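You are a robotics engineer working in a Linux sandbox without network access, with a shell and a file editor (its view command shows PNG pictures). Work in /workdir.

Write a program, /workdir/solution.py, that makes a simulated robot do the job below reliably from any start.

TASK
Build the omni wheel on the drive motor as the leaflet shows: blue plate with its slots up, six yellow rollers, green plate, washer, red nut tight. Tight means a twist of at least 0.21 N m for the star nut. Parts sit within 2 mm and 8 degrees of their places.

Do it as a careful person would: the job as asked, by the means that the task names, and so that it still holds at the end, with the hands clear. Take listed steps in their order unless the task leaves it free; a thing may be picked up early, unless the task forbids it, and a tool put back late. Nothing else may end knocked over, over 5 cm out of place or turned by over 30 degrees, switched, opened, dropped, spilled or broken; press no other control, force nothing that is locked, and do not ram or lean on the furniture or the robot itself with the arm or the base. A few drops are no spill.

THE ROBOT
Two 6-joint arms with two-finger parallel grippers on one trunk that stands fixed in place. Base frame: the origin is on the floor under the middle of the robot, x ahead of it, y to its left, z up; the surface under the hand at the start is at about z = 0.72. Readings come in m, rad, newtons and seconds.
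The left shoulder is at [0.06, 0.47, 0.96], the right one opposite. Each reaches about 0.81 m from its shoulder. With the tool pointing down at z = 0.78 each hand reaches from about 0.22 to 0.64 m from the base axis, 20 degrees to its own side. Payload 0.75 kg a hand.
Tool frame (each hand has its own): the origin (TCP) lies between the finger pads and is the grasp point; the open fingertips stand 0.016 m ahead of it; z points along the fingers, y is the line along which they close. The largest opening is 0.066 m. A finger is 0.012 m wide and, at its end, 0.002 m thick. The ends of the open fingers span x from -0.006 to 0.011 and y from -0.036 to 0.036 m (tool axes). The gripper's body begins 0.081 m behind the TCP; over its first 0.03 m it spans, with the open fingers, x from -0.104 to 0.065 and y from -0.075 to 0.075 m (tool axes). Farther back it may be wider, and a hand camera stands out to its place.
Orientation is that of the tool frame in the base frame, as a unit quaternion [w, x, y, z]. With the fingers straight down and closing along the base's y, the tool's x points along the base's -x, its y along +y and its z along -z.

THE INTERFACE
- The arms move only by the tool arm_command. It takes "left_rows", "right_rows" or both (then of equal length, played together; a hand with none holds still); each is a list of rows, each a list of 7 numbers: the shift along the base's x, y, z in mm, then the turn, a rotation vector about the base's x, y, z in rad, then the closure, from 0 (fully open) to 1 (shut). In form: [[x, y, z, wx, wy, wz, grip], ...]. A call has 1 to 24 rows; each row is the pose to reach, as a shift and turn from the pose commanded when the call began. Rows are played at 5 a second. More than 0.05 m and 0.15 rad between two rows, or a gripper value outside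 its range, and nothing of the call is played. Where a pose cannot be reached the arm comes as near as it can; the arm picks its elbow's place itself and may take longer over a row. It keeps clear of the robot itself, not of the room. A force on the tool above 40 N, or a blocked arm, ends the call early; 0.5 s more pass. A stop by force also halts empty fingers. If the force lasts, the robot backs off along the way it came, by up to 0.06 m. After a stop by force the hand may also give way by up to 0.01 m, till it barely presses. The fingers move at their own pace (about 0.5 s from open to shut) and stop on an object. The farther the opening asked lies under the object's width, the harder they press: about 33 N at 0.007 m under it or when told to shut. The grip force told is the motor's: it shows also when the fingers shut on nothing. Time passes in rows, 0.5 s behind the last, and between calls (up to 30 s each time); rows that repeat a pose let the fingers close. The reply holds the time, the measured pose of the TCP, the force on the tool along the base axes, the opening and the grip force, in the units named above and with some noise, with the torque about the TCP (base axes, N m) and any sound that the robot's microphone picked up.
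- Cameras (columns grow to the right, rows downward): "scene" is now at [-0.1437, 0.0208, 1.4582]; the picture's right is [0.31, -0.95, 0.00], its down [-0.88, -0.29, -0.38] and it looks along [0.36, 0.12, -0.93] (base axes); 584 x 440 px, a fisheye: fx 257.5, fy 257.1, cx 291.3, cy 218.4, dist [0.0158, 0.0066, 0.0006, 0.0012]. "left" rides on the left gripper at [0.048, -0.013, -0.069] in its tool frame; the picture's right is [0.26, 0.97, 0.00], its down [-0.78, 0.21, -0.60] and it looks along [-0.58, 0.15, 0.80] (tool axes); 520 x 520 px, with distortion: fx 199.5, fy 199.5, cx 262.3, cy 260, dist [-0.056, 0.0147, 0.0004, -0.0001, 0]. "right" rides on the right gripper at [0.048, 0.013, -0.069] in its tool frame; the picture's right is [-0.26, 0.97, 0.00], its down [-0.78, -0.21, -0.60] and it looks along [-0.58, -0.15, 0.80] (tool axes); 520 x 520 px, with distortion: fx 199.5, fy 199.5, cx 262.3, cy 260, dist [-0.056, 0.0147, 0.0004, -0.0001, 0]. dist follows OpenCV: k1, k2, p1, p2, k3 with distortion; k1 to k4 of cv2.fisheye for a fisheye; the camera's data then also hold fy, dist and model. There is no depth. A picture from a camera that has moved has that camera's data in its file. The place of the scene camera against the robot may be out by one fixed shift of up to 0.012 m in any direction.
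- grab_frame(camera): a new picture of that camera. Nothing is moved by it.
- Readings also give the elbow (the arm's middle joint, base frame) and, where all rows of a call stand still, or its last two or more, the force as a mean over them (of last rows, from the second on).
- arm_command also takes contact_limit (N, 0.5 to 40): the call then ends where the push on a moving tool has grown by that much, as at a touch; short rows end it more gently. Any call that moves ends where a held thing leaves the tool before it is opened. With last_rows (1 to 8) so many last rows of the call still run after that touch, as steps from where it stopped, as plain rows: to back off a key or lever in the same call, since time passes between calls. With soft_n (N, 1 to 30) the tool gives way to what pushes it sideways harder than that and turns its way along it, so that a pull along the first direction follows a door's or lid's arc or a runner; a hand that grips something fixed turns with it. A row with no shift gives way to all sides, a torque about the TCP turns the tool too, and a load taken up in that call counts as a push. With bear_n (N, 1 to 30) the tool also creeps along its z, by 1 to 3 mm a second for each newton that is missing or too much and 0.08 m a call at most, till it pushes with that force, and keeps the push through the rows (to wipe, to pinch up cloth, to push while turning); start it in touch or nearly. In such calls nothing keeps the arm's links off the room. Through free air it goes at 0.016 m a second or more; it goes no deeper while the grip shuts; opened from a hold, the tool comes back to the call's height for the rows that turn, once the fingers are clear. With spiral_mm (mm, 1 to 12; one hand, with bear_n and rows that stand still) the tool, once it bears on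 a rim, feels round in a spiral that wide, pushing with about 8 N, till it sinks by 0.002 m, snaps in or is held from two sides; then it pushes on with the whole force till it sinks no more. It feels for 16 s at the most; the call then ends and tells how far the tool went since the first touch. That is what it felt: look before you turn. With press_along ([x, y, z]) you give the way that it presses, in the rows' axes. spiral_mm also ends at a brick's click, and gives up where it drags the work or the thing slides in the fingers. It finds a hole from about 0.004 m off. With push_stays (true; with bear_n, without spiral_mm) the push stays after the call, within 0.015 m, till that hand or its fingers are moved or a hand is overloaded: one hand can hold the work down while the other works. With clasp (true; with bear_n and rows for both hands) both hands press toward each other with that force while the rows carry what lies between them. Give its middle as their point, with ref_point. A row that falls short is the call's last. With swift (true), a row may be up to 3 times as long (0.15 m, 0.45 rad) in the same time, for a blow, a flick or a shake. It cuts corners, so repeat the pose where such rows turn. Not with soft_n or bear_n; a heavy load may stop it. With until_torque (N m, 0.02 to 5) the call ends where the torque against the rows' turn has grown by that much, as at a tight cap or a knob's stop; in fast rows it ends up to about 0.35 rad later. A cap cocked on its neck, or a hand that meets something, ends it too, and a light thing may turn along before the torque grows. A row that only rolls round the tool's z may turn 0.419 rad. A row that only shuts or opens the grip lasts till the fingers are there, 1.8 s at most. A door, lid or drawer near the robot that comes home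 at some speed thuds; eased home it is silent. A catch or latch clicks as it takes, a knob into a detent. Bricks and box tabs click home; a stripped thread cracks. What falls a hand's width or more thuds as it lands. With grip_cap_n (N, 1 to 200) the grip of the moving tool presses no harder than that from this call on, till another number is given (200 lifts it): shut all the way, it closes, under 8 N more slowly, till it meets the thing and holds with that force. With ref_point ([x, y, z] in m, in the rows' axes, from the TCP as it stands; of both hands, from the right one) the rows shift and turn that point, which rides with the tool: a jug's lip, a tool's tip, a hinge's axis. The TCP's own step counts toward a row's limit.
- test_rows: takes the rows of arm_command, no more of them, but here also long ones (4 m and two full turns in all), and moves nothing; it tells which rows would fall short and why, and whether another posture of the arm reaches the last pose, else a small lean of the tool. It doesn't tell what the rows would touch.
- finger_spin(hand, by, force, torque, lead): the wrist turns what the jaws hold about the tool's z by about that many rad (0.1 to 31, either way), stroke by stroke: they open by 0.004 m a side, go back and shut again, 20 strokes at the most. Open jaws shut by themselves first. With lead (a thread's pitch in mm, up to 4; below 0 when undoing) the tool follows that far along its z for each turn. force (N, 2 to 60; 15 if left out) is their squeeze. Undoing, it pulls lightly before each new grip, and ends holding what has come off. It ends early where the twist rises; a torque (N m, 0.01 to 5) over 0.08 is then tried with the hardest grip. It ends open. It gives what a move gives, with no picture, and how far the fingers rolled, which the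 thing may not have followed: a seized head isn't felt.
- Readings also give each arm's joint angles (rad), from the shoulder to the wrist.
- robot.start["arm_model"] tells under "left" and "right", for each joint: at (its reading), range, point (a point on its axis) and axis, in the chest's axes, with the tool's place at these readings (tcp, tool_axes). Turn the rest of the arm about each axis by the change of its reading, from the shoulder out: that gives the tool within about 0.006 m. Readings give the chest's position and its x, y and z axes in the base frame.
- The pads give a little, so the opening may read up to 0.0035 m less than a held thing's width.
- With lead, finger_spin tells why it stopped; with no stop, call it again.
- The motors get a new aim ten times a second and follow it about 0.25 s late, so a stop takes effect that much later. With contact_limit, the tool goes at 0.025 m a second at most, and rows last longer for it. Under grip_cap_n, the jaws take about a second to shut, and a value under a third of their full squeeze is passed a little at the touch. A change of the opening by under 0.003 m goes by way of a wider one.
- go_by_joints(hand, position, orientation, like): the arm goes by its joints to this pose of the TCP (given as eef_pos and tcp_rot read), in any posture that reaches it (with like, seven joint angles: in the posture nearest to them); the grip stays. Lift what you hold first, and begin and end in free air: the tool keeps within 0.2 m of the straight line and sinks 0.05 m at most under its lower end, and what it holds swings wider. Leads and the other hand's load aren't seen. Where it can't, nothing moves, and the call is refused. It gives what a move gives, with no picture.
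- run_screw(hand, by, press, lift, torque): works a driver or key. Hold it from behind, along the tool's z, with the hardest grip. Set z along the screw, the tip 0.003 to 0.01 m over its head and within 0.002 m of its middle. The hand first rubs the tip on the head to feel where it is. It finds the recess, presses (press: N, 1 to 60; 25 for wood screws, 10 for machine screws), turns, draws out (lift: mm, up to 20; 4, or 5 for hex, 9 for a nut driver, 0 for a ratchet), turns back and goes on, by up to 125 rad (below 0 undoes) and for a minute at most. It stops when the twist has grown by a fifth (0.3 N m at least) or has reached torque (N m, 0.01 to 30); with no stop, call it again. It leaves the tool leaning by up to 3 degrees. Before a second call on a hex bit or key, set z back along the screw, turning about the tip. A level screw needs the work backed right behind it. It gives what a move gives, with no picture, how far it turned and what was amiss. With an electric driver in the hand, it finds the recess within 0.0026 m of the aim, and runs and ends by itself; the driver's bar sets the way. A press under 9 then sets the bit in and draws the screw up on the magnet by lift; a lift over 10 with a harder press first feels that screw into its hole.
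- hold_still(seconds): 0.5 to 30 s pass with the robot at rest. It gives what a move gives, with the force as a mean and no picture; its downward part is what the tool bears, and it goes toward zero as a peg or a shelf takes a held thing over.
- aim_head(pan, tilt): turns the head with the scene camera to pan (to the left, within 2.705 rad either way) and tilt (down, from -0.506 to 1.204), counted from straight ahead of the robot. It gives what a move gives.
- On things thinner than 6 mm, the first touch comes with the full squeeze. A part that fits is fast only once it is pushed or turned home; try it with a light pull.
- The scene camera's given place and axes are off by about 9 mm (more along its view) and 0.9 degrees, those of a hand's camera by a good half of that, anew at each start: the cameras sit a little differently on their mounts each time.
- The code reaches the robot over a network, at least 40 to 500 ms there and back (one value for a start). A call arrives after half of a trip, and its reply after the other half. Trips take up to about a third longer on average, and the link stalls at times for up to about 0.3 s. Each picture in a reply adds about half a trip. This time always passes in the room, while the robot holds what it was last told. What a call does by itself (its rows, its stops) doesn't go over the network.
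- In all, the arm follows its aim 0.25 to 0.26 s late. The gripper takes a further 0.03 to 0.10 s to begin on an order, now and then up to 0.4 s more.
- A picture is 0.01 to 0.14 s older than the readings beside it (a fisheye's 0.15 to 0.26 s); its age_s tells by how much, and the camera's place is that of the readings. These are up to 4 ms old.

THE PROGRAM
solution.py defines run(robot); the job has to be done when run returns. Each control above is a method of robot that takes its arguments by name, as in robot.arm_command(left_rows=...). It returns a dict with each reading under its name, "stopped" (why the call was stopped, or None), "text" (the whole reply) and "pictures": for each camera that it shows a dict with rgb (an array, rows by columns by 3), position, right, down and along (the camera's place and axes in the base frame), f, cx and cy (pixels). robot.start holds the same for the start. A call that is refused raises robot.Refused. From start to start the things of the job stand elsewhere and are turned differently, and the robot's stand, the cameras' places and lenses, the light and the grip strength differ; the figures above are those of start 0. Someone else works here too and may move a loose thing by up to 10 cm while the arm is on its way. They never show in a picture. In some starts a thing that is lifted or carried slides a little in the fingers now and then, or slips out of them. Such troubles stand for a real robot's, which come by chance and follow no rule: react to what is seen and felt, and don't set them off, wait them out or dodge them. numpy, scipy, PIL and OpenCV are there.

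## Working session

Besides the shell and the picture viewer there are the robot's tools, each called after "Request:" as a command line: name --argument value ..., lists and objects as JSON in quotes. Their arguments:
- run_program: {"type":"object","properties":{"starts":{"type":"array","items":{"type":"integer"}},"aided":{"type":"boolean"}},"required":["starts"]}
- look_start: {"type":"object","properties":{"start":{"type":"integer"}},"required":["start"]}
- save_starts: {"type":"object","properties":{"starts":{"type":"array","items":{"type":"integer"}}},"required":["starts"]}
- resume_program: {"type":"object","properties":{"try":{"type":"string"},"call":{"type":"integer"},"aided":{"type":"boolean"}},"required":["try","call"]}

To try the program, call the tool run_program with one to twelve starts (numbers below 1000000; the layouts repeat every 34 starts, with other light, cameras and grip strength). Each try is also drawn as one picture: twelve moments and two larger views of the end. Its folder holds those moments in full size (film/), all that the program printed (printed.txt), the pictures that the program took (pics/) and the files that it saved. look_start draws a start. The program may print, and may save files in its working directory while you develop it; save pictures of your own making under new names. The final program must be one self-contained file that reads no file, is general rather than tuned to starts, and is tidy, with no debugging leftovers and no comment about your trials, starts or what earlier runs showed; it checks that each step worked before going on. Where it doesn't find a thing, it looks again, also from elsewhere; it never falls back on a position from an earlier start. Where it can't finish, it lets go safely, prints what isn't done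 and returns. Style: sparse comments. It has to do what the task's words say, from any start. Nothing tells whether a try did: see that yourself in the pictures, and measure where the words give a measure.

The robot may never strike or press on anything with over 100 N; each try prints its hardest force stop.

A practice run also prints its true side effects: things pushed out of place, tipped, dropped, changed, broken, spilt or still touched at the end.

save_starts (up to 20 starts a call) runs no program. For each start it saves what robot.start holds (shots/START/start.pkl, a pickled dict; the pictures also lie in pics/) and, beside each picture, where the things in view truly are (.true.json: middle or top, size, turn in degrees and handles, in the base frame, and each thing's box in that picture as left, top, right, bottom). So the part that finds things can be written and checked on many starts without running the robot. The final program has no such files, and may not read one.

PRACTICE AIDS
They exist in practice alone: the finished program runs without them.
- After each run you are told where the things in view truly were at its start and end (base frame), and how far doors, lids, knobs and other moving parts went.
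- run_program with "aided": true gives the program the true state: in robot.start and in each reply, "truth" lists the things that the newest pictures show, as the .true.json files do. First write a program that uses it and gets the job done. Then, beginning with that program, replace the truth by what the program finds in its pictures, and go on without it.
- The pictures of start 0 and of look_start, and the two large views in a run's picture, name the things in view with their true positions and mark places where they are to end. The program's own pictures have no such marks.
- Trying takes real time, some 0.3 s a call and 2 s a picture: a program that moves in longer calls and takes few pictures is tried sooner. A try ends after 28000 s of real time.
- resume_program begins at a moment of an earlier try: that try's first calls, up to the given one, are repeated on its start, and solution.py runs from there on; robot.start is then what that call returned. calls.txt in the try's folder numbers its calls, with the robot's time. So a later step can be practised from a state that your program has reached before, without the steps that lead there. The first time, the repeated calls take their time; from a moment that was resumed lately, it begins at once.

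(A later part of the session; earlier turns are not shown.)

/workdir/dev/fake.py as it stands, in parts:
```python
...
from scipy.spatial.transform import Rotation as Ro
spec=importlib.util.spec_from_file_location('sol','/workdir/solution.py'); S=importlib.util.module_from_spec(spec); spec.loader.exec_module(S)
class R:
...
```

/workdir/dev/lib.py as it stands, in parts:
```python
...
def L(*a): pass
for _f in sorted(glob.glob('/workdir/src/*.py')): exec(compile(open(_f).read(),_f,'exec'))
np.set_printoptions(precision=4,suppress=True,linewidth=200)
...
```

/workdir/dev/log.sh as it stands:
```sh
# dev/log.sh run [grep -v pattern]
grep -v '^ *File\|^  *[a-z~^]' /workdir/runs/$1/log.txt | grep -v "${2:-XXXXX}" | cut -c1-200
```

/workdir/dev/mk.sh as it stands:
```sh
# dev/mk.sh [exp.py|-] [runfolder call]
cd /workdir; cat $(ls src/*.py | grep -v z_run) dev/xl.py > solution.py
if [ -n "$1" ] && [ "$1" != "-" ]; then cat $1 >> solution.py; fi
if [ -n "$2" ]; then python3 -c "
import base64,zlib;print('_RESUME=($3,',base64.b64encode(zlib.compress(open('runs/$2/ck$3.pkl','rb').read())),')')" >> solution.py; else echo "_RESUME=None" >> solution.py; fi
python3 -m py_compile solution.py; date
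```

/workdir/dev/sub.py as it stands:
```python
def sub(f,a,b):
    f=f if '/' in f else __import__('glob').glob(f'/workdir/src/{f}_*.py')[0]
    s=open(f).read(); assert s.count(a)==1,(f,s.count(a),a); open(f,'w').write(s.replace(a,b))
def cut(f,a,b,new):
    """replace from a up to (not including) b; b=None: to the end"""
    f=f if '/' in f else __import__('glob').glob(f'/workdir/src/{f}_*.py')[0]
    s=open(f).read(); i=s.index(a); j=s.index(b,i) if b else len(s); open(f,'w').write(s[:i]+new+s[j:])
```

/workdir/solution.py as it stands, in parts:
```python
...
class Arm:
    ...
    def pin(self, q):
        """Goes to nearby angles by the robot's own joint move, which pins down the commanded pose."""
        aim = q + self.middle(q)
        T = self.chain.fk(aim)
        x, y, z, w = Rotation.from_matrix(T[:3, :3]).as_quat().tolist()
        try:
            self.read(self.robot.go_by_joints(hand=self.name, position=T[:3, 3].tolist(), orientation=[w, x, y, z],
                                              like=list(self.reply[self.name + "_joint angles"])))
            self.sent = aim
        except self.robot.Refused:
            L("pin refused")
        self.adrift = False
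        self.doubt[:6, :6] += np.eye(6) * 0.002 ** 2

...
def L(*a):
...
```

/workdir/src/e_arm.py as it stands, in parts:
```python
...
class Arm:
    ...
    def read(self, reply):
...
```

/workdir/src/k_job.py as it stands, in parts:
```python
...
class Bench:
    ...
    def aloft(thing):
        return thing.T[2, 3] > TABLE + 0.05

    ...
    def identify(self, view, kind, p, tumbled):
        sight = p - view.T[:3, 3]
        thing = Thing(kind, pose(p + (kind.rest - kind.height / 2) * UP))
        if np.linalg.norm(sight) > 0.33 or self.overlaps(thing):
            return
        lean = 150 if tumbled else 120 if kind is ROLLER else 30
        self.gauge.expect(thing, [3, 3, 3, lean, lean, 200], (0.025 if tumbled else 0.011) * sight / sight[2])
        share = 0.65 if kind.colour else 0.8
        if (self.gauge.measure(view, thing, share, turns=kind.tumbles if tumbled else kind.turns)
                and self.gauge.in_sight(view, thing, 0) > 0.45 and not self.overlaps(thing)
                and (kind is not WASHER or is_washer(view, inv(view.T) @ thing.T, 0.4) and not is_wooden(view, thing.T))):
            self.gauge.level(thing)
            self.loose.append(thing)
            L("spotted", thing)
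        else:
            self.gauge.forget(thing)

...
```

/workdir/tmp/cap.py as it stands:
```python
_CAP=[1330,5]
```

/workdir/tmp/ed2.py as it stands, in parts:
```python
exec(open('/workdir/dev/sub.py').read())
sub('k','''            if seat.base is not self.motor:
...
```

Request:
resume_program --try "023_start64" --call 419 --aided true

```text
start 64: the program ran to its end; ended at 1065 s after 104 calls; force stops 0; side effects: none; picture: runs/025_start64/film.png
truly, at the start (base frame, m): slotted plate middle [0.42, -0.031, 0.742], turned -97.0 degrees; wheel roller middle [0.347, 0.51, 0.73], turned -61.0 degrees; wheel roller middle [0.333, 0.192, 0.73], turned -40.0 degrees; wheel roller middle [0.293, 0.04, 0.73], turned -171.0 degrees; wheel roller middle [0.553, 0.135, 0.73], turned 37.0 degrees; wheel roller middle [0.296, 0.137, 0.73], turned 155.0 degrees; wheel roller middle [0.474, 0.06, 0.73], turned -23.0 degrees; cover plate middle [0.593, -0.003, 0.728], turned 51.0 degrees; thick washer middle [0.396, -0.113, 0.741], turned -107.0 degrees; star nut middle [0.58, -0.128, 0.732], turned -144.0 degrees; plate holder middle [0.412, -0.06, 0.731], turned -107.0 degrees; roller holder middle [0.355, 0.35, 0.726], turned -90.0 degrees
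truly, at the end (base frame, m): cover plate middle [0.45, 0.165, 0.818], turned 150.0 degrees; star nut middle [0.58, -0.128, 0.732], turned -144.0 degrees; wheel leaflet middle [0.535, 0.454, 0.853], turned -90.0 degrees; roller holder middle [0.355, 0.35, 0.726], turned -90.0 degrees
<run_path>.Hopeless: no washer is to be seen
real 489 sim 1065 calls 523 troubles 2
```

```bash
cd /workdir; sh dev/log.sh 025_start64 "follow\|checkpoint" | cut -c1-170 | head -70
```

```text
 419   782 sits [-3.6, 4.9, 4.9, -8.0, 4.3, -0.7] washer@[449.6, 173.7, 832.8] yaw 75.0 tilt 9.1
 419   782 choose [[3.1]]
 419   782 plan left washer@[449.6, 173.7, 832.8] yaw 75.0 tilt 9.1 2 0
 422      fit#0 washer pic 422 share 0.71 n 26 odd 10 blur 3.2 d [-4.7, -2.8, -2.6, -0.7, -1.6, -1.4]
 422      fit#1 washer pic 422 share 0.76 n 28 odd 2 blur 6.7 d [-4.7, -2.5, -3.8, 0.7, -2.5, -1.0]
 422   789 trouble the washer is no longer where it was
 426      fit#2 motor pic 426 share 0.95 n 108 odd 1 blur 1.2 d [0.2, -1.0, 1.1, 0.0, -0.0, 0.1]
 426      fit#3 washer pic 426 share 0.47 n 14 odd 2 blur 4.1 d [-3.9, 3.1, -0.3, 0.1, 0.3, -0.4]
 426      fit#4 washer pic 426 share 0.38 n 9 odd 2 blur 4.1 d [3.1, 4.0, -8.8, -1.0, -3.7, -5.0]
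 426      fit#5 washer pic 426 share 0.74 n 17 odd 3 blur 3.7 d [-4.1, -0.2, -15.3, 0.5, -0.5, 3.9]
 428      fit#6 motor pic 428 share 0.94 n 109 odd 2 blur 1.0 d [-0.2, 0.6, -0.7, -0.2, 0.2, -0.0]
 428      fit#7 washer pic 428 share 0.56 n 14 odd 1 blur 4.1 d [0.4, 3.3, 1.7, 0.2, 0.9, -0.6]
 428      fit#8 washer pic 428 share 0.62 n 16 odd 2 blur 4.1 d [0.5, 4.4, -2.7, 4.7, 4.5, -0.2]
 428      fit#9 washer pic 428 share 0.79 n 26 odd 1 blur 4.0 d [-3.8, 3.4, -9.2, -4.1, 3.7, -4.0]
 430      fit#10 motor pic 430 share 0.95 n 111 odd 1 blur 0.9 d [0.1, -0.5, 0.5, 0.1, -0.1, 0.1]
 430      fit#11 washer pic 430 share 0.60 n 19 odd 2 blur 4.1 d [-0.7, -2.2, -5.9, -0.2, 0.4, -1.1]
 430      fit#12 washer pic 430 share 0.42 n 11 odd 2 blur 4.1 d [2.3, 4.1, -24.4, 0.7, -0.6, -1.9]
 430      fit#13 washer pic 430 share 0.79 n 21 odd 1 blur 3.8 d [-2.6, 2.5, -10.8, -4.2, 3.7, -3.9]
 432      fit#14 washer pic 432 share 0.00 n 0 odd 0 blur 3.3 d [0.0, 0.0, 0.0, 0.0, 0.0, 0.0]
 432      fit#15 washer pic 432 share 0.24 n 7 odd 0 blur 2.7 d [-0.4, -0.1, 0.2, -0.1, 1.0, -0.9]
 432      fit#16 washer pic 432 share 0.35 n 10 odd 0 blur 2.5 d [-2.2, -0.6, 3.8, 0.0, -0.0, 0.4]
 432      fit#17 washer pic 432 share 0.22 n 8 odd 1 blur 3.5 d [1.8, -3.2, 1.7, -0.1, 1.1, -1.2]
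 434      fit#18 washer pic 434 share 0.55 n 22 odd 4 blur 2.5 d [17.7, 6.1, -12.4, 0.1, 0.8, 1.5]
 434      fit#19 washer pic 434 share 0.43 n 15 odd 2 blur 2.3 d [-1.2, 3.4, -4.2, 0.6, -0.0, 0.6]
 434      fit#20 washer pic 434 share 0.41 n 15 odd 2 blur 2.3 d [5.0, -1.3, -1.3, 1.3, -0.1, 0.7]
 436      fit#21 washer pic 436 share 0.68 n 12 odd 1 blur 2.3 d [4.2, -0.1, -14.0, -0.7, -0.2, -0.4]
 436      fit#22 washer pic 436 share 0.38 n 6 odd 1 blur 2.3 d [-1.9, 2.1, -2.9, 0.1, 0.1, 0.2]
 436      fit#23 washer pic 436 share 0.00 n 0 odd 9 blur 2.7 d [7.9, -5.1, -2.7, 0.0, 0.0, 0.0]
 436      fit#24 washer pic 436 share 0.37 n 11 odd 0 blur 2.8 d [3.2, -2.7, 2.2, -0.0, 0.9, -1.0]
 438      fit#25 washer pic 438 share 0.50 n 11 odd 1 blur 2.5 d [5.2, -2.6, 10.1, 0.5, -0.3, 0.4]
 438      fit#26 washer pic 438 share 0.34 n 8 odd 0 blur 2.6 d [0.5, -0.5, 0.9, 0.1, 0.2, -0.3]
 438      fit#27 washer pic 438 share 0.88 n 5 odd 0 blur 2.7 d [0.3, 0.3, 1.2, 0.0, 0.1, -0.3]
 438      fit#28 washer pic 438 share 0.55 n 9 odd 0 blur 2.6 d [1.8, -0.1, 4.2, 0.0, -0.5, 0.5]
 440      fit#29 washer pic 440 share 0.32 n 13 odd 0 blur 3.6 d [1.0, -0.9, -0.9, -0.0, 0.4, -0.3]
 440      fit#30 washer pic 440 share 0.28 n 10 odd 0 blur 3.5 d [1.3, -4.7, 3.5, 0.0, 0.6, -0.4]
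 442      fit#31 washer pic 442 share 0.19 n 4 odd 2 blur 2.7 d [3.3, 0.2, -4.2, 0.1, 0.1, -0.2]
 442      fit#32 washer pic 442 share 0.00 n 0 odd 2 blur 3.0 d [4.8, -2.6, -1.9, 0.1, -0.4, 0.2]
 442      fit#33 washer pic 442 share 0.27 n 7 odd 1 blur 2.8 d [5.7, -0.2, 1.5, 0.0, 0.1, -0.2]
 442      fit#34 washer pic 442 share 0.46 n 7 odd 0 blur 2.8 d [0.7, 0.8, -5.2, -0.3, -0.2, 0.1]
 444      fit#35 nut pic 444 share 1.00 n 17 odd 1 blur 2.7 d [-1.5, -4.7, 9.4, -0.0, 0.1, -0.2]
 444   836 spotted nut@[587.3, -128.2, 730.6] yaw -24.8 tilt 0.0 | err [7.3, -0.2, -1.4] yaw -0.8 tilt 0
 444      fit#36 washer pic 444 share 0.76 n 42 odd 3 blur 3.4 d [9.6, 15.8, -13.0, -0.6, -0.7, -1.2]
 444      fit#37 washer pic 444 share 0.46 n 21 odd 1 blur 3.2 d [3.1, 4.4, -6.1, -0.2, 0.5, -0.9]
 444      fit#38 washer pic 444 share 0.47 n 22 odd 2 blur 3.1 d [4.8, 11.1, -13.1, -0.3, 0.3, -1.2]
 447      fit#39 washer pic 447 share 0.74 n 16 odd 2 blur 2.8 d [-4.0, -0.1, -21.2, -1.4, 0.6, 0.4]
 447      fit#40 washer pic 447 share 0.49 n 11 odd 0 blur 3.0 d [0.6, -0.4, 5.5, -0.1, 0.1, -0.1]
 447      fit#41 washer pic 447 share 0.59 n 12 odd 1 blur 2.7 d [-3.6, -1.3, -19.4, -0.4, 0.1, 0.0]
 447      fit#42 washer pic 447 share 0.32 n 8 odd 0 blur 3.2 d [-2.4, 0.1, -0.9, -0.1, 0.1, -0.1]
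 449      fit#43 nut pic 449 share 1.00 n 24 odd 2 blur 5.2 d [4.4, -3.1, -1.8, 0.2, 0.0, -0.1]
 449      fit#44 washer pic 449 share 0.24 n 12 odd 3 blur 3.0 d [1.5, -9.8, 6.8, 0.5, 0.9, -1.5]
 449      fit#45 washer pic 449 share 0.34 n 17 odd 2 blur 2.9 d [-5.8, -0.8, -2.2, -0.3, -0.5, 0.1]
 452      fit#46 washer pic 452 share 0.52 n 9 odd 0 blur 2.7 d [0.0, 0.2, 3.3, 0.1, -0.1, -0.1]
 452      fit#47 washer pic 452 share 0.52 n 8 odd 0 blur 2.5 d [-1.1, 0.8, 5.5, 0.2, 0.2, -0.1]
 452      fit#48 washer pic 452 share 0.49 n 9 odd 0 blur 2.8 d [0.1, -0.4, 5.8, 0.3, -0.0, -0.2]
 452      fit#49 washer pic 452 share 0.45 n 8 odd 0 blur 2.6 d [-1.7, 1.0, 6.8, 0.2, 0.2, -0.1]
 454      fit#50 washer pic 454 share 0.54 n 9 odd 1 blur 2.9 d [-2.9, -1.4, -0.1, 0.0, 0.2, -0.2]
 454      fit#51 washer pic 454 share 0.57 n 9 odd 1 blur 2.8 d [-4.2, -1.8, -2.1, -0.1, -0.2, -0.1]
 454      fit#52 washer pic 454 share 0.64 n 11 odd 2 blur 2.7 d [-5.7, -2.1, -3.5, -0.2, -0.2, 0.0]
 454      fit#53 washer pic 454 share 0.57 n 14 odd 2 blur 3.4 d [-4.6, -8.4, 1.8, -0.2, 1.5, -1.5]
 456      fit#54 washer pic 456 share 0.64 n 15 odd 6 blur 3.0 d [-2.4, 0.9, -10.8, 0.2, 0.5, 0.5]
 456      fit#55 washer pic 456 share 0.59 n 11 odd 1 blur 3.3 d [-2.2, -2.7, 7.4, 0.2, -0.1, 0.3]
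 456      fit#56 washer pic 456 share 0.36 n 13 odd 1 blur 3.8 d [3.4, -3.6, 1.5, 0.1, -0.5, 0.8]
 456      fit#57 washer pic 456 share 0.48 n 8 odd 0 blur 3.1 d [0.5, 0.2, 0.6, 0.1, 0.2, -0.0]
 458      fit#58 motor pic 458 share 0.96 n 108 odd 0 blur 1.9 d [-0.6, -0.3, 0.7, 0.0, -0.1, 0.1]
 458      fit#59 washer pic 458 share 0.72 n 25 odd 2 blur 4.1 d [0.7, 1.7, -15.1, 0.3, -1.0, 0.9]
 458      fit#60 washer pic 458 share 0.47 n 13 odd 1 blur 4.1 d [2.6, 6.7, -20.9, -2.6, -2.7, -2.9]
 458      fit#61 washer pic 458 share 0.70 n 16 odd 3 blur 3.7 d [-3.0, -2.1, -10.0, 0.0, -1.9, 8.0]
 460      fit#62 motor pic 460 share 0.92 n 112 odd 3 blur 1.0 d [-0.8, 0.6, -1.3, -0.1, 0.1, -0.1]
 460      fit#63 washer pic 460 share 0.72 n 24 odd 2 blur 4.2 d [-0.8, -0.6, -10.5, -0.5, -0.3, -0.6]
 460      fit#64 washer pic 460 share 0.75 n 25 odd 3 blur 4.2 d [-1.4, -1.3, -10.2, 2.0, -5.0, -5.8]
```

```bash
cd /workdir && cat > tmp/ed.py <<'E'
exec(open('/workdir/dev/sub.py').read())
sub('k','''share = 0.65 if kind.colour else 0.8''','''share = 0.65 if kind.colour or self.aloft(thing) else 0.8''')
E
python3 tmp/ed.py; echo '_CAP=[1400,5]' > tmp/cap.py; sh dev/mk.sh tmp/cap.py 023_start64 419
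```

```text
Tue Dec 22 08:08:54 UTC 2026
```

Request:
resume_program --try "023_start64" --call 419 --aided true

```text
start 64: the program ran to its end; ended at 1400 s after 330 calls; force stops 0; side effects: ow nut is still touched; picture: runs/026_start64/film.png
truly, at the start (base frame, m): slotted plate middle [0.42, -0.031, 0.742], turned -97.0 degrees; wheel roller middle [0.347, 0.51, 0.73], turned -61.0 degrees; wheel roller middle [0.333, 0.192, 0.73], turned -40.0 degrees; wheel roller middle [0.293, 0.04, 0.73], turned -171.0 degrees; wheel roller middle [0.553, 0.135, 0.73], turned 37.0 degrees; wheel roller middle [0.296, 0.137, 0.73], turned 155.0 degrees; wheel roller middle [0.474, 0.06, 0.73], turned -23.0 degrees; cover plate middle [0.593, -0.003, 0.728], turned 51.0 degrees; thick washer middle [0.396, -0.113, 0.741], turned -107.0 degrees; star nut middle [0.58, -0.128, 0.732], turned -144.0 degrees; plate holder middle [0.412, -0.06, 0.731], turned -107.0 degrees; roller holder middle [0.355, 0.35, 0.726], turned -90.0 degrees
truly, at the end (base frame, m): slotted plate middle [0.45, 0.165, 0.805], turned -31.0 degrees; wheel roller middle [0.449, 0.131, 0.807], turned 180.0 degrees; wheel roller middle [0.45, 0.199, 0.807], turned 179.0 degrees; wheel roller middle [0.421, 0.182, 0.807], turned -121.0 degrees; wheel roller middle [0.479, 0.148, 0.807], turned 60.0 degrees; wheel roller middle [0.421, 0.149, 0.807], turned 119.0 degrees; cover plate middle [0.45, 0.165, 0.818], turned 149.0 degrees; thick washer middle [0.45, 0.165, 0.828], turned -36.0 degrees; star nut middle [0.45, 0.165, 0.844], turned 85.0 degrees; roller holder middle [0.355, 0.35, 0.726], turned -90.0 degrees; plate holder middle [0.409, -0.058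, 0.731], turned -106.0 degrees; wheel leaflet middle [0.535, 0.454, 0.853], turned -90.0 degrees
<run_path>._Stop: cap
real 787 sim 1400 calls 749 troubles 4
```

```bash
cd /workdir; sh dev/log.sh 026_start64 "follow\|checkpoint\|fit#\|slide\|gate\| miss " | cut -c1-150 | awk '!/ firm /{print} / firm /{n++; if(n%6==0) print}' | head -110
```

```text
 419   782 sits [-3.6, 4.9, 4.9, -8.0, 4.3, -0.7] washer@[449.6, 173.7, 832.8] yaw 75.0 tilt 9.1
 419   782 choose [[3.1]]
 419   782 plan left washer@[449.6, 173.7, 832.8] yaw 75.0 tilt 9.1 2 0
 422   789 trouble the washer is no longer where it was
 428   802 spotted washer@[464.0, 185.2, 830.9] yaw -10.4 tilt 41.7 | err [-0.0, 6.2, 7.9] yaw 0.0 tilt 48
 428   802 choose [[4.6]]
 428   802 plan left washer@[464.0, 185.2, 830.9] yaw -10.4 tilt 41.7 | err [-0.0, 6.2, 7.9] yaw 0.0 tilt 48 8 0
 431   814 seen washer@[465.1, 180.5, 825.9] yaw -8.8 tilt 38.8 | err [1.1, 1.5, 2.9] yaw -0.0 tilt 48
 433   816 seen washer@[464.8, 179.8, 826.5] yaw -8.9 tilt 38.1 | err [0.8, 0.8, 3.5] yaw 0.0 tilt 48
 436   820 seen washer@[464.7, 179.8, 826.5] yaw -9.0 tilt 37.9 | err [0.7, 0.8, 3.5] yaw -0.0 tilt 48
 440   825 landed [-0.4, 0.7, -0.2, -0.5, -0.6, -0.3]
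 442   827 closed 0.0002 25.7
 443   828 trouble the grip on the washer failed
 445   831 choose [[6.5]]
 445   831 plan left washer@[464.7, 179.8, 826.5] yaw -9.0 tilt 37.9 | err [0.7, 0.8, 3.5] yaw -0.0 tilt 48 7 0
 447   835 seen washer@[465.8, 181.7, 827.5] yaw -8.8 tilt 38.2 | err [-5.2, -0.3, 8.5] yaw 0.0 tilt 11
 450   839 trouble the washer is no longer where it was
 455   846 spotted washer@[472.3, 185.2, 822.6] yaw 1.4 tilt 0.5 | err [1.3, 3.2, 3.6] yaw -0.0 tilt 11
 455   846 choose [[6.4]]
 455   846 plan left washer@[472.3, 185.2, 822.6] yaw 1.4 tilt 0.5 | err [1.3, 3.2, 3.6] yaw -0.0 tilt 11 0 0
 459   861 seen washer@[475.3, 186.6, 820.2] yaw 1.7 tilt 0.2 | err [4.3, 4.6, 1.2] yaw 0.0 tilt 11
 462   865 seen washer@[475.3, 186.5, 820.6] yaw 2.4 tilt 0.2 | err [4.3, 4.5, 1.6] yaw -0.0 tilt 11
 466   870 landed [0.2, -0.3, 0.9, 0.2, 0.1, 0.2]
 468   872 closed 0.0238 32.5
 470   874 held [4.4, 0.0, 0.1, -0.3, -0.8, 0.0] washer@[476.3, 189.9, 856.3] yaw 2.5 tilt 1.2 | err [4.3, 3.9, 1.3] yaw 0.0 tilt 8
 470   874 stopover 4.744491979863399 0 [0.3622 0.0485 0.72  ]
 472   881 held [4.7, -0.1, -0.1, -0.1, -1.1, 0.0] washer@[361.3, 48.2, 759.3] yaw -60.2 tilt 0.7 | err [4.3, 2.2, 1.3] yaw -0.0 tilt 9
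 475   884 held [11.5, -1.1, 2.3, -3.7, -33.0, -5.0] washer@[362.2, 49.8, 738.9] yaw -59.9 tilt 31.6 | err [3.2, 2.8, -0.1] yaw 0.0 tilt 11
 478   890 held [11.8, -1.2, 2.2, -4.4, -34.6, -5.1] washer@[361.3, 48.4, 740.0] yaw -59.8 tilt 1.5 | err [3.3, 2.4, 1.0] yaw -0.0 tilt 42
 480   893 landed [-0.4, -0.4, 0.8, -0.5, -1.4, 0.0]
 482   895 down 3.2342081761267405
 486   900 trouble the washer has to be gripped anew
 487   901 choose [[3.3]]
 487   901 plan left washer@[367.1, 44.3, 723.8] yaw -59.9 tilt 1.3 | err [4.1, 2.3, 1.8] yaw -0.0 tilt 0 2 0
 491   912 seen washer@[366.3, 45.4, 723.6] yaw -60.1 tilt 0.1 | err [3.3, 3.4, 1.6] yaw 0.0 tilt 0
 493   914 seen washer@[366.3, 46.1, 724.3] yaw -60.3 tilt 0.2 | err [3.3, 4.1, 2.3] yaw 0.0 tilt 0
 496   918 seen washer@[366.2, 46.5, 725.1] yaw -60.5 tilt 0.1 | err [3.2, 4.5, 3.1] yaw -0.0 tilt 0
 498   920 landed [0.6, -0.7, 0.1, 0.4, 0.2, 0.1]
 500   923 closed 0.0238 32.8
 502   924 held [-1.3, -0.4, 0.5, -0.1, -0.2, -0.2] washer@[366.1, 47.5, 762.1] yaw -60.8 tilt 0.8 | err [3.1, 4.5, 2.1] yaw 0.0 tilt 0
 504   928 held [-1.2, -0.4, 0.4, -0.1, -0.2, -0.1] washer@[455.4, 170.7, 877.8] yaw -30.1 tilt 0.2 | err [2.4, 4.7, 1.8] yaw -0.0 tilt 1
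 507   932 held [-1.2, -0.5, 0.4, -0.2, -0.0, 0.0] washer@[455.6, 168.3, 856.3] yaw -30.7 tilt 0.7 | err [2.6, 5.3, 2.3] yaw 0.0 tilt 1
 509   936 landed [-0.4, -0.3, -0.6, -0.6, -0.1, 1.2]
 510   937 wiggle 20.40936036852148
 511   943 wiggled 18.67135090205052
 511   943 down 18.67135090205052
 512   944 trouble the washer doesn't go down
 516   949 held [-4.5, -0.3, 1.1, -0.2, 13.3, -0.3] washer@[452.5, 169.5, 874.4] yaw 16.2 tilt 13.4 | err [2.5, 3.5, 2.4] yaw -0.0 tilt 14
 519   954 held [-4.3, -0.5, 0.8, -0.4, 13.4, -0.1] washer@[452.2, 167.5, 856.0] yaw 15.1 tilt 0.3 | err [1.2, 3.5, 3.0] yaw 0.0 tilt 1
 526   962 held [-4.3, -0.5, 0.7, -0.4, 13.4, 0.1] washer@[453.4, 168.2, 856.1] yaw 15.1 tilt 0.2 | err [1.4, 4.2, 3.1] yaw -0.0 tilt 1
 533   971 held [-4.3, -0.7, 0.8, -0.5, 13.4, 0.3] washer@[452.9, 167.5, 855.4] yaw 15.3 tilt 0.4 | err [1.9, 3.5, 1.4] yaw 0.0 tilt 1
 535   974 landed [-0.2, 0.4, 0.2, -0.0, 0.3, 0.5]
 536   976 wiggle 16.043150283653883
 537   981 wiggled 7.13766556544404
 538   982 down 1.5238367057652802
 542   986 sits [-1.3, 0.3, 1.8, -0.4, -1.0, -0.4] washer@[452.7, 169.5, 829.9] yaw 15.2 tilt 1.1 | err [2.7, 4.5, 1.9] yaw -0.0 tilt 0
 545   995 spotted nut@[584.2, -124.1, 731.2] yaw -24.6 tilt 0.1 | err [4.2, 3.9, -0.8] yaw -0.6 tilt 0
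 545   995 choose [[27.5]]
 545   995 plan right nut@[584.2, -124.1, 731.2] yaw -24.6 tilt 0.1 | err [4.2, 3.9, -0.8] yaw -0.6 tilt 0 5 0
 548  1000 seen nut@[583.8, -124.5, 732.0] yaw -24.2 tilt 0.1 | err [3.8, 3.5, -0.0] yaw -0.2 tilt 0
 551  1003 seen nut@[584.0, -124.8, 732.1] yaw -24.1 tilt 0.0 | err [4.0, 3.2, 0.1] yaw -0.1 tilt 0
 553  1006 landed [-0.2, 0.1, 0.3, 0.2, -0.2, 0.1]
 555  1008 closed 0.027 33.4
 557  1010 held [1.1, -0.2, 0.0, -0.3, 0.2, -0.3] nut@[582.9, -128.1, 761.0] yaw -24.1 tilt 0.8 | err [4.9, 3.9, -1.0] yaw 0.9 tilt 1
 557  1010 stopover 4.250134184942695 0 [ 0.3027 -0.012   0.72  ]
 559  1016 held [1.2, -0.1, 0.1, -0.2, 0.1, -0.1] nut@[300.3, -11.7, 766.4] yaw 60.3 tilt 0.5 | err [4.3, 4.3, 0.4] yaw 0.3 tilt 0
 562  1019 held [1.2, -0.2, 0.2, -0.2, 0.1, -0.1] nut@[303.4, -11.8, 748.7] yaw 59.5 tilt 0.3 | err [4.4, 4.2, -0.3] yaw 0.5 tilt 0
 564  1022 landed [-1.1, -0.4, -1.2, -0.3, 0.0, 0.5]
 566  1024 down 0.16528743893917675
 570  1029 trouble the nut has to be gripped anew
 571  1030 choose [[2.8]]
 571  1030 plan left nut@[303.0, -12.1, 733.2] yaw 59.4 tilt 0.3 | err [5.0, 4.9, 1.2] yaw 0.4 tilt 0 2 0
 575  1043 seen nut@[303.0, -13.0, 732.9] yaw 59.5 tilt 0.4 | err [5.0, 4.0, 0.9] yaw 0.5 tilt 0
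 578  1046 seen nut@[303.0, -13.1, 732.7] yaw 59.6 tilt 0.2 | err [5.0, 3.9, 0.7] yaw 0.6 tilt 0
 585  1055 seen nut@[303.0, -13.2, 732.6] yaw 59.5 tilt 0.1 | err [5.0, 3.8, 0.6] yaw 0.5 tilt 0
 587  1058 landed [-0.5, 0.8, -0.8, -0.3, -0.2, -0.0]
 589  1060 closed 0.0272 32.8
 591  1062 held [1.5, -0.1, 2.0, 0.2, -0.3, 0.2] nut@[304.5, -11.2, 763.4] yaw 59.2 tilt 0.7 | err [4.5, 2.8, -0.6] yaw 0.2 tilt 1
 593  1066 held [1.5, -0.0, 2.0, 0.4, -0.2, 0.1] nut@[454.9, 172.4, 887.0] yaw 135.8 tilt 0.5 | err [3.9, 4.4, -0.0] yaw 0.8 tilt 1
 596  1069 held [1.6, -0.0, 1.9, 0.5, -0.3, 0.2] nut@[453.9, 167.9, 866.3] yaw 135.7 tilt 0.5 | err [3.9, 3.9, 0.3] yaw 0.7 tilt 0
 603  1078 held [1.6, 0.0, 1.9, 0.6, -0.3, 0.4] nut@[454.2, 169.4, 866.0] yaw 134.9 tilt 0.1 | err [4.2, 4.4, 1.0] yaw -0.1 tilt 1
 605  1081 landed [-0.2, 0.5, 0.4, -0.1, 0.0, 0.6]
 607  1083 down 1.10194957726506
 611  1088 sits [-0.0, -0.1, 1.0, -0.1, 0.3, -0.1] nut@[454.1, 169.1, 851.9] yaw 135.4 tilt 0.3 | err [4.1, 4.1, 0.9] yaw 0.4 tilt 0
 611  1088 strokes 2.5474712399157817 left 2 -109.54871752976496 132.0
 614  1095 seen nut@[453.8, 169.1, 852.2] yaw 135.0 tilt 0.2 | err [3.8, 4.1, 1.2] yaw -0.0 tilt 0
 617  1098 seen nut@[454.0, 169.2, 852.0] yaw 135.1 tilt 0.1 | err [4.0, 4.2, 1.0] yaw 0.1 tilt 0
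 620  1102 landed [-0.4, 0.8, -0.4, -0.5, -0.5, -0.1]
 622  1104 closed 0.027 33.2
 623  1110 stroke 1 125 -124.8 height 9.19 0.027 [0.05, -0.03, 0.09] [-4.7, 3.4, 3.0] False False
 628  1119 closed 0.0272 33.1
 629  1124 stroke 2 120 -119.9 height 7.61 0.0272 [0.34, 0.27, 0.11] [-5.4, 3.8, 3.5] False False
 635  1134 closed 0.0272 32.3
 636  1140 stroke 3 120 -119.7 height 6.98 0.0272 [0.1, 0.02, 0.1] [-5.9, 4.1, 3.3] False False
 642  1150 closed 0.0273 32.7
 643  1155 stroke 4 120 -120.3 height 6.26 0.0273 [0.08, -0.07, 0.07] [-6.6, 4.3, 1.8] False False
 649  1165 closed 0.0271 32.4
 650  1172 stroke 5 120 -120.4 height 5.91 0.0271 [-0.04, -0.4, 0.08] [-6.0, 2.8, 0.4] False False
 655  1181 closed 0.0269 32.9
 656  1187 stroke 6 120 -119.3 height 5.49 0.0269 [0.26, 0.17, 0.08] [-5.4, 3.0, 3.5] False False
 660  1196 closed 0.027 32.6
 661  1202 stroke 7 120 -119.6 height 5.17 0.027 [0.26, 0.31, 0.09] [-4.5, 3.1, 1.5] False False
 665  1210 closed 0.027 33.0
 666  1217 STOPPED stopped in row 21 (left hand): the torque grew by the amount asked; the commanded pose is now the measured one
 666  1217 stroke 8 120 -112.0 height 4.68 0.027 [-0.05, -0.39, -0.03] [0.6, -0.5, 1.8] True False
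 672  1227 closed 0.0272 33.0
 678  1237 firm -45.0 0.07 0.0272 [3.7, -4.6, 0.9]
 684  1248 firm -98.7 0.09 0.0272 [-2.4, 2.0, 0.0]
 688  1255 stroke 9 129 -128.9 height 4.26 0.0272 [-0.06, -0.28, 0.1] [-5.5, 3.5, 0.3] False False
 693  1264 closed 0.0272 33.1
```

```bash
cd /workdir && grep "stroke\| firm \|trouble" runs/026_start64/log.txt | cut -c1-110 | tail -22; cat src/z_run.py; cat src/a_head.py | sed -n 20,90p; grep -n "L(" src/*.py | cut -c1-110
```

```text
 684  1248 firm -98.7 0.09 0.0272 [-2.4, 2.0, 0.0]
 685  1250 firm -107.9 0.1 0.0272 [-3.2, 1.9, 0.0]
 686  1252 firm -116.4 0.1 0.0272 [-3.8, 2.2, -0.3]
 687  1253 firm -125.6 0.1 0.0272 [-4.9, 1.8, 0.0]
 688  1255 firm -128.9 0.1 0.0272 [-5.5, 3.5, 0.3]
 688  1255 stroke 9 129 -128.9 height 4.26 0.0272 [-0.06, -0.28, 0.1] [-5.5, 3.5, 0.3] False False
 694  1271 stroke 10 120 -119.5 height 3.82 0.0272 [-0.12, -0.02, 0.1] [-4.7, 2.8, 0.6] False False
 700  1285 stroke 11 120 -119.5 height 3.45 0.0272 [-0.3, 0.02, 0.13] [-4.8, 2.7, 0.3] False False
 706  1302 stroke 12 121 -120.7 height 3.03 0.0271 [-0.07, -0.14, 0.08] [-5.1, 3.2, -0.1] False False
 712  1318 stroke 13 120 -119.7 height 2.6 0.0271 [0.15, -0.07, 0.08] [-5.2, 3.4, 0.4] False False
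 718  1334 stroke 14 120 -119.5 height 2.04 0.027 [-0.34, -0.2, 0.11] [-6.5, 3.7, -0.4] False False
 724  1351 stroke 15 120 -120.4 height 1.74 0.0271 [0.04, -0.15, 0.09] [-4.9, 3.2, -0.1] False False
 731  1366 stroke 16 119 -119.1 height 1.32 0.027 [0.31, 0.21, 0.12] [-4.2, 1.7, -0.9] False False
 738  1380 stroke 17 121 -120.5 height 1.0 0.0269 [0.29, 0.27, 0.08] [-4.1, 1.8, 0.1] False False
 744  1392 firm -6.4 0.12 0.0273 [5.7, -5.3, 0.0]
 745  1393 firm -9.1 0.09 0.0273 [3.2, -2.9, 0.7]
 746  1395 firm -17.6 0.14 0.0273 [5.0, -4.8, -2.1]
 747  1396 firm -27.0 0.07 0.0273 [4.2, -4.5, -1.1]
 748  1398 firm -35.7 0.08 0.0273 [3.8, -3.3, -1.1]
 749  1400 firm -44.8 0.08 0.0273 [5.5, -5.1, -0.1]
    met, firm = False, self.firm_up(arm, wanted, np.median(twists))
    if s.clock>_CAP[0] or s.troubles>_CAP[1]: raise _Stop('cap')
def run(robot):
    job = Job(robot)
    try:
        job.build()
    except (Hopeless, Trouble, robot.Refused) as reason:
        print(f"Giving up: {reason}.")
    try:
        job.persist(job.withdraw)
    except Hopeless as reason:
        print(f"The hands are not clear: {reason}.")
    print("The wheel is built and its nut is tight." if job.tight else f"Not done: {job.undone()}.")

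# ---------------------------------------------------------------- rigid motions

def rot(v):
    return Rotation.from_rotvec(v).as_matrix()


def rotvec(R):
    return Rotation.from_matrix(R).as_rotvec()


def rz(a):
    c, s = np.cos(a), np.sin(a)
    return np.array([[c, -s, 0], [s, c, 0], [0, 0, 1.0]])


def pose(p=(0, 0, 0), R=None):
    T = np.eye(4)
    T[:3, 3] = p
    if R is not None:
        T[:3, :3] = R
    return T


def inv(T):
    return pose(-T[:3, :3].T @ T[:3, 3], T[:3, :3].T)


def apply(T, X):
    return np.asarray(X) @ T[:3, :3].T + T[:3, 3]


def shifted(T, d):
    return pose(T[:3, 3] + d, T[:3, :3])


def unit(v):
    return v / np.maximum(np.linalg.norm(v, axis=-1, keepdims=True), 1e-12)


def wrap(a, period=2 * np.pi):
    return (a + period / 2) % period - period / 2


def heading(v):
    return np.arctan2(v[1], v[0])


def flat(a):
    return np.array([np.cos(a), np.sin(a), 0.0])


def gap(A, B):
    """Shift and turn that lead from pose A to pose B."""
    return np.r_[B[:3, 3] - A[:3, 3], rotvec(B[:3, :3] @ A[:3, :3].T)]


def nudged(T, d):
    return pose(T[:3, 3] + d[:3], rot(d[3:]) @ T[:3, :3])


def lever(pivot, point):
    """How a shift and a turn about the pivot move a pose at the point."""
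    return np.block([[np.eye(3), np.cross(np.eye(3), point - pivot).T], [np.zeros((3, 3)), np.eye(3)]])


def turn_between(a, b):
    axis = np.cross(a, b)
    return rot(unit(axis) * np.arctan2(np.linalg.norm(axis), a @ b))


src/e_arm.py:178:            L("pin refused")
src/e_arm.py:224:        L("follow", self, path[-1])
src/e_arm.py:275:        L("slide", self, before, moved[best], step, extra, apply(self.tool(), point) - goal)
src/e_arm.py:305:            L("gate", mmdeg(miss(gate)))
src/e_arm.py:312:                    L("landed", mmdeg(miss(0)))
src/h_gauge.py:202:        L("fit", view, thing, fit, d, blur)
src/k_job.py:36:        L("sits", mmdeg(d), thing)
src/k_job.py:140:        L("leads", {kind.name: len(p) for kind, p in self.leads.items()})
src/k_job.py:184:        L("motor", self.motor, "leaflet", self.leaflet()[:2, 3], heading(self.leaflet()[:3, 0
src/k_job.py:243:            L("spotted", thing)
src/k_job.py:324:            L("pinch", arm.name, round(room / MM, 1), self.pinches[arm, thing])
src/k_job.py:374:        L("choose", best.round(1).tolist())
src/k_job.py:429:                L("stopover", best[0], n, best[1].T[:3, 3])
src/k_job.py:461:        L("closed", arm.opening, arm.squeeze)
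src/k_job.py:487:        L("seen", thing)
src/k_job.py:494:        L("held", mmdeg(min((gap(pose(), arm.held.T @ w @ arm.grip.T) for w in arm.held.kind.
src/k_job.py:525:                    L("wiggle", height() / MM)
src/k_job.py:527:                    L("wiggled", height() / MM)
src/k_job.py:531:                L("down", height() / MM)
src/k_job.py:534:        L("down", height() / MM)
src/k_job.py:606:                L("roller", self.seats.index(seat), right)
src/k_job.py:629:            L("plan", arm.name, thing, (list(kind.grips) + [PINCH]).index(grip), seats.index(
src/k_job.py:631:            L("checkpoint", self)
src/k_job.py:664:                    L("shadow", thing, round(now[0], 1), round(later[0], 1))
src/k_job.py:670:            L("plan", arm.name, thing, (list(thing.kind.grips) + [PINCH]).index(grip), "aside
src/k_job.py:696:                L("checkpoint", self)
src/k_job.py:699:                L("trouble", trouble)
src/k_job.py:742:        L("strokes", best[0], best[1][0].name, NUT.grips.index(best[1][1]), best[1][2] / DEG,
src/k_job.py:768:            L("firm", round(gap(start, arm.tool())[5] / DEG, 1), self.twist(arm), arm.opening
src/k_job.py:808:            L("stroke", len(heights), round(wanted / DEG), round(turned / DEG, 1), "height", 
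src/k_job.py:830:            L("miss", mmdeg(gap(arm.tool(), start())), nut)
src/k_job.py:837:                L("checkpoint", self)
```

```bash
cd /workdir && cat > tmp/ed.py <<'E'
exec(open('/workdir/dev/sub.py').read())
sub('e','''        try:
            self.read(self.robot.go_by_joints''','''        with suppress(self.robot.Refused):
            self.read(self.robot.go_by_joints''')
sub('e','''        except self.robot.Refused:
            L("pin refused")
''','')
sub('z','''    except (Hopeless, Trouble, robot.Refused) as reason:''','''    except Exception as reason:''')
E
python3 tmp/ed.py; cat > dev/final.py <<'E'
import ast,glob,re,sys,builtins
src=''.join(open(f).read() for f in sorted(glob.glob('/workdir/src/*.py')))
lines=src.split('\n'); drop=set()
isL=lambda n:isinstance(n,ast.Expr) and isinstance(n.value,ast.Call) and getattr(n.value.func,'id','')=='L'
for n in ast.walk(ast.parse(src)):
    if isL(n) or (isinstance(n,ast.If) and not n.orelse and all(map(isL,n.body))): drop|=set(range(n.lineno-1,n.end_lineno))
out='\n'.join(l.rstrip() for i,l in enumerate(lines) if i not in drop)
out=re.sub(r'\n+(?=(# -{20}|def run\())','\n\n\n',out).rstrip()+'\n'
out=re.sub(r'\n{4,}','\n\n\n',out)
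tree=ast.parse(out)
words=re.findall(r'[A-Za-z_]\w*',out)
import collections; C=collections.Counter(words)
defs={n.name for n in ast.walk(tree) if isinstance(n,(ast.FunctionDef,ast.ClassDef))}|{n.id for n in ast.walk(tree) if isinstance(n,ast.Name) and isinstance(n.ctx,ast.Store)}|{n.attr for n in ast.walk(tree) if isinstance(n,ast.Attribute) and isinstance(n.ctx,ast.Store)}|{a.arg for n in ast.walk(tree) if isinstance(n,ast.arguments) for a in n.args+n.kwonlyargs+[x for x in (n.vararg,n.kwarg) if x]}|{a.asname or a.name for n in ast.walk(tree) if isinstance(n,(ast.Import,ast.ImportFrom)) for a in n.names}|{n.name for n in ast.walk(tree) if isinstance(n,ast.ExceptHandler) and n.name}
print('once:',[d for d in defs if C[d]==1])
print('undefined:',{n.id for n in ast.walk(tree) if isinstance(n,ast.Name)}-defs-set(dir(builtins)))
for f in ast.walk(tree):
    if isinstance(f,ast.FunctionDef):
        st={n.id for n in ast.walk(f) if isinstance(n,ast.Name) and isinstance(n.ctx,ast.Store)}|{a.arg for a in f.args.args}; ld={n.id for n in ast.walk(f) if isinstance(n,ast.Name) and isinstance(n.ctx,ast.Load)}
        if st-ld-{'_','self'}: print('unused in',f.name,st-ld-{'_','self'})
print('long:',[i+1 for i,l in enumerate(out.split('\n')) if len(l)>120],'lines',out.count('\n'))
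open(sys.argv[1] if len(sys.argv)>1 else '/workdir/solution.py','w').write(out)
E
python3 dev/final.py tmp/final.py; cp -r src src_027; sh dev/mk.sh -
```

```text
once: ['run']
undefined: set()
unused in finger_points {'z'}
long: [572, 649, 1251, 1295, 1301, 1369, 1759, 1815, 2237, 2300, 2363] lines 2377
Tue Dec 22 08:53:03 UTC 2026
```

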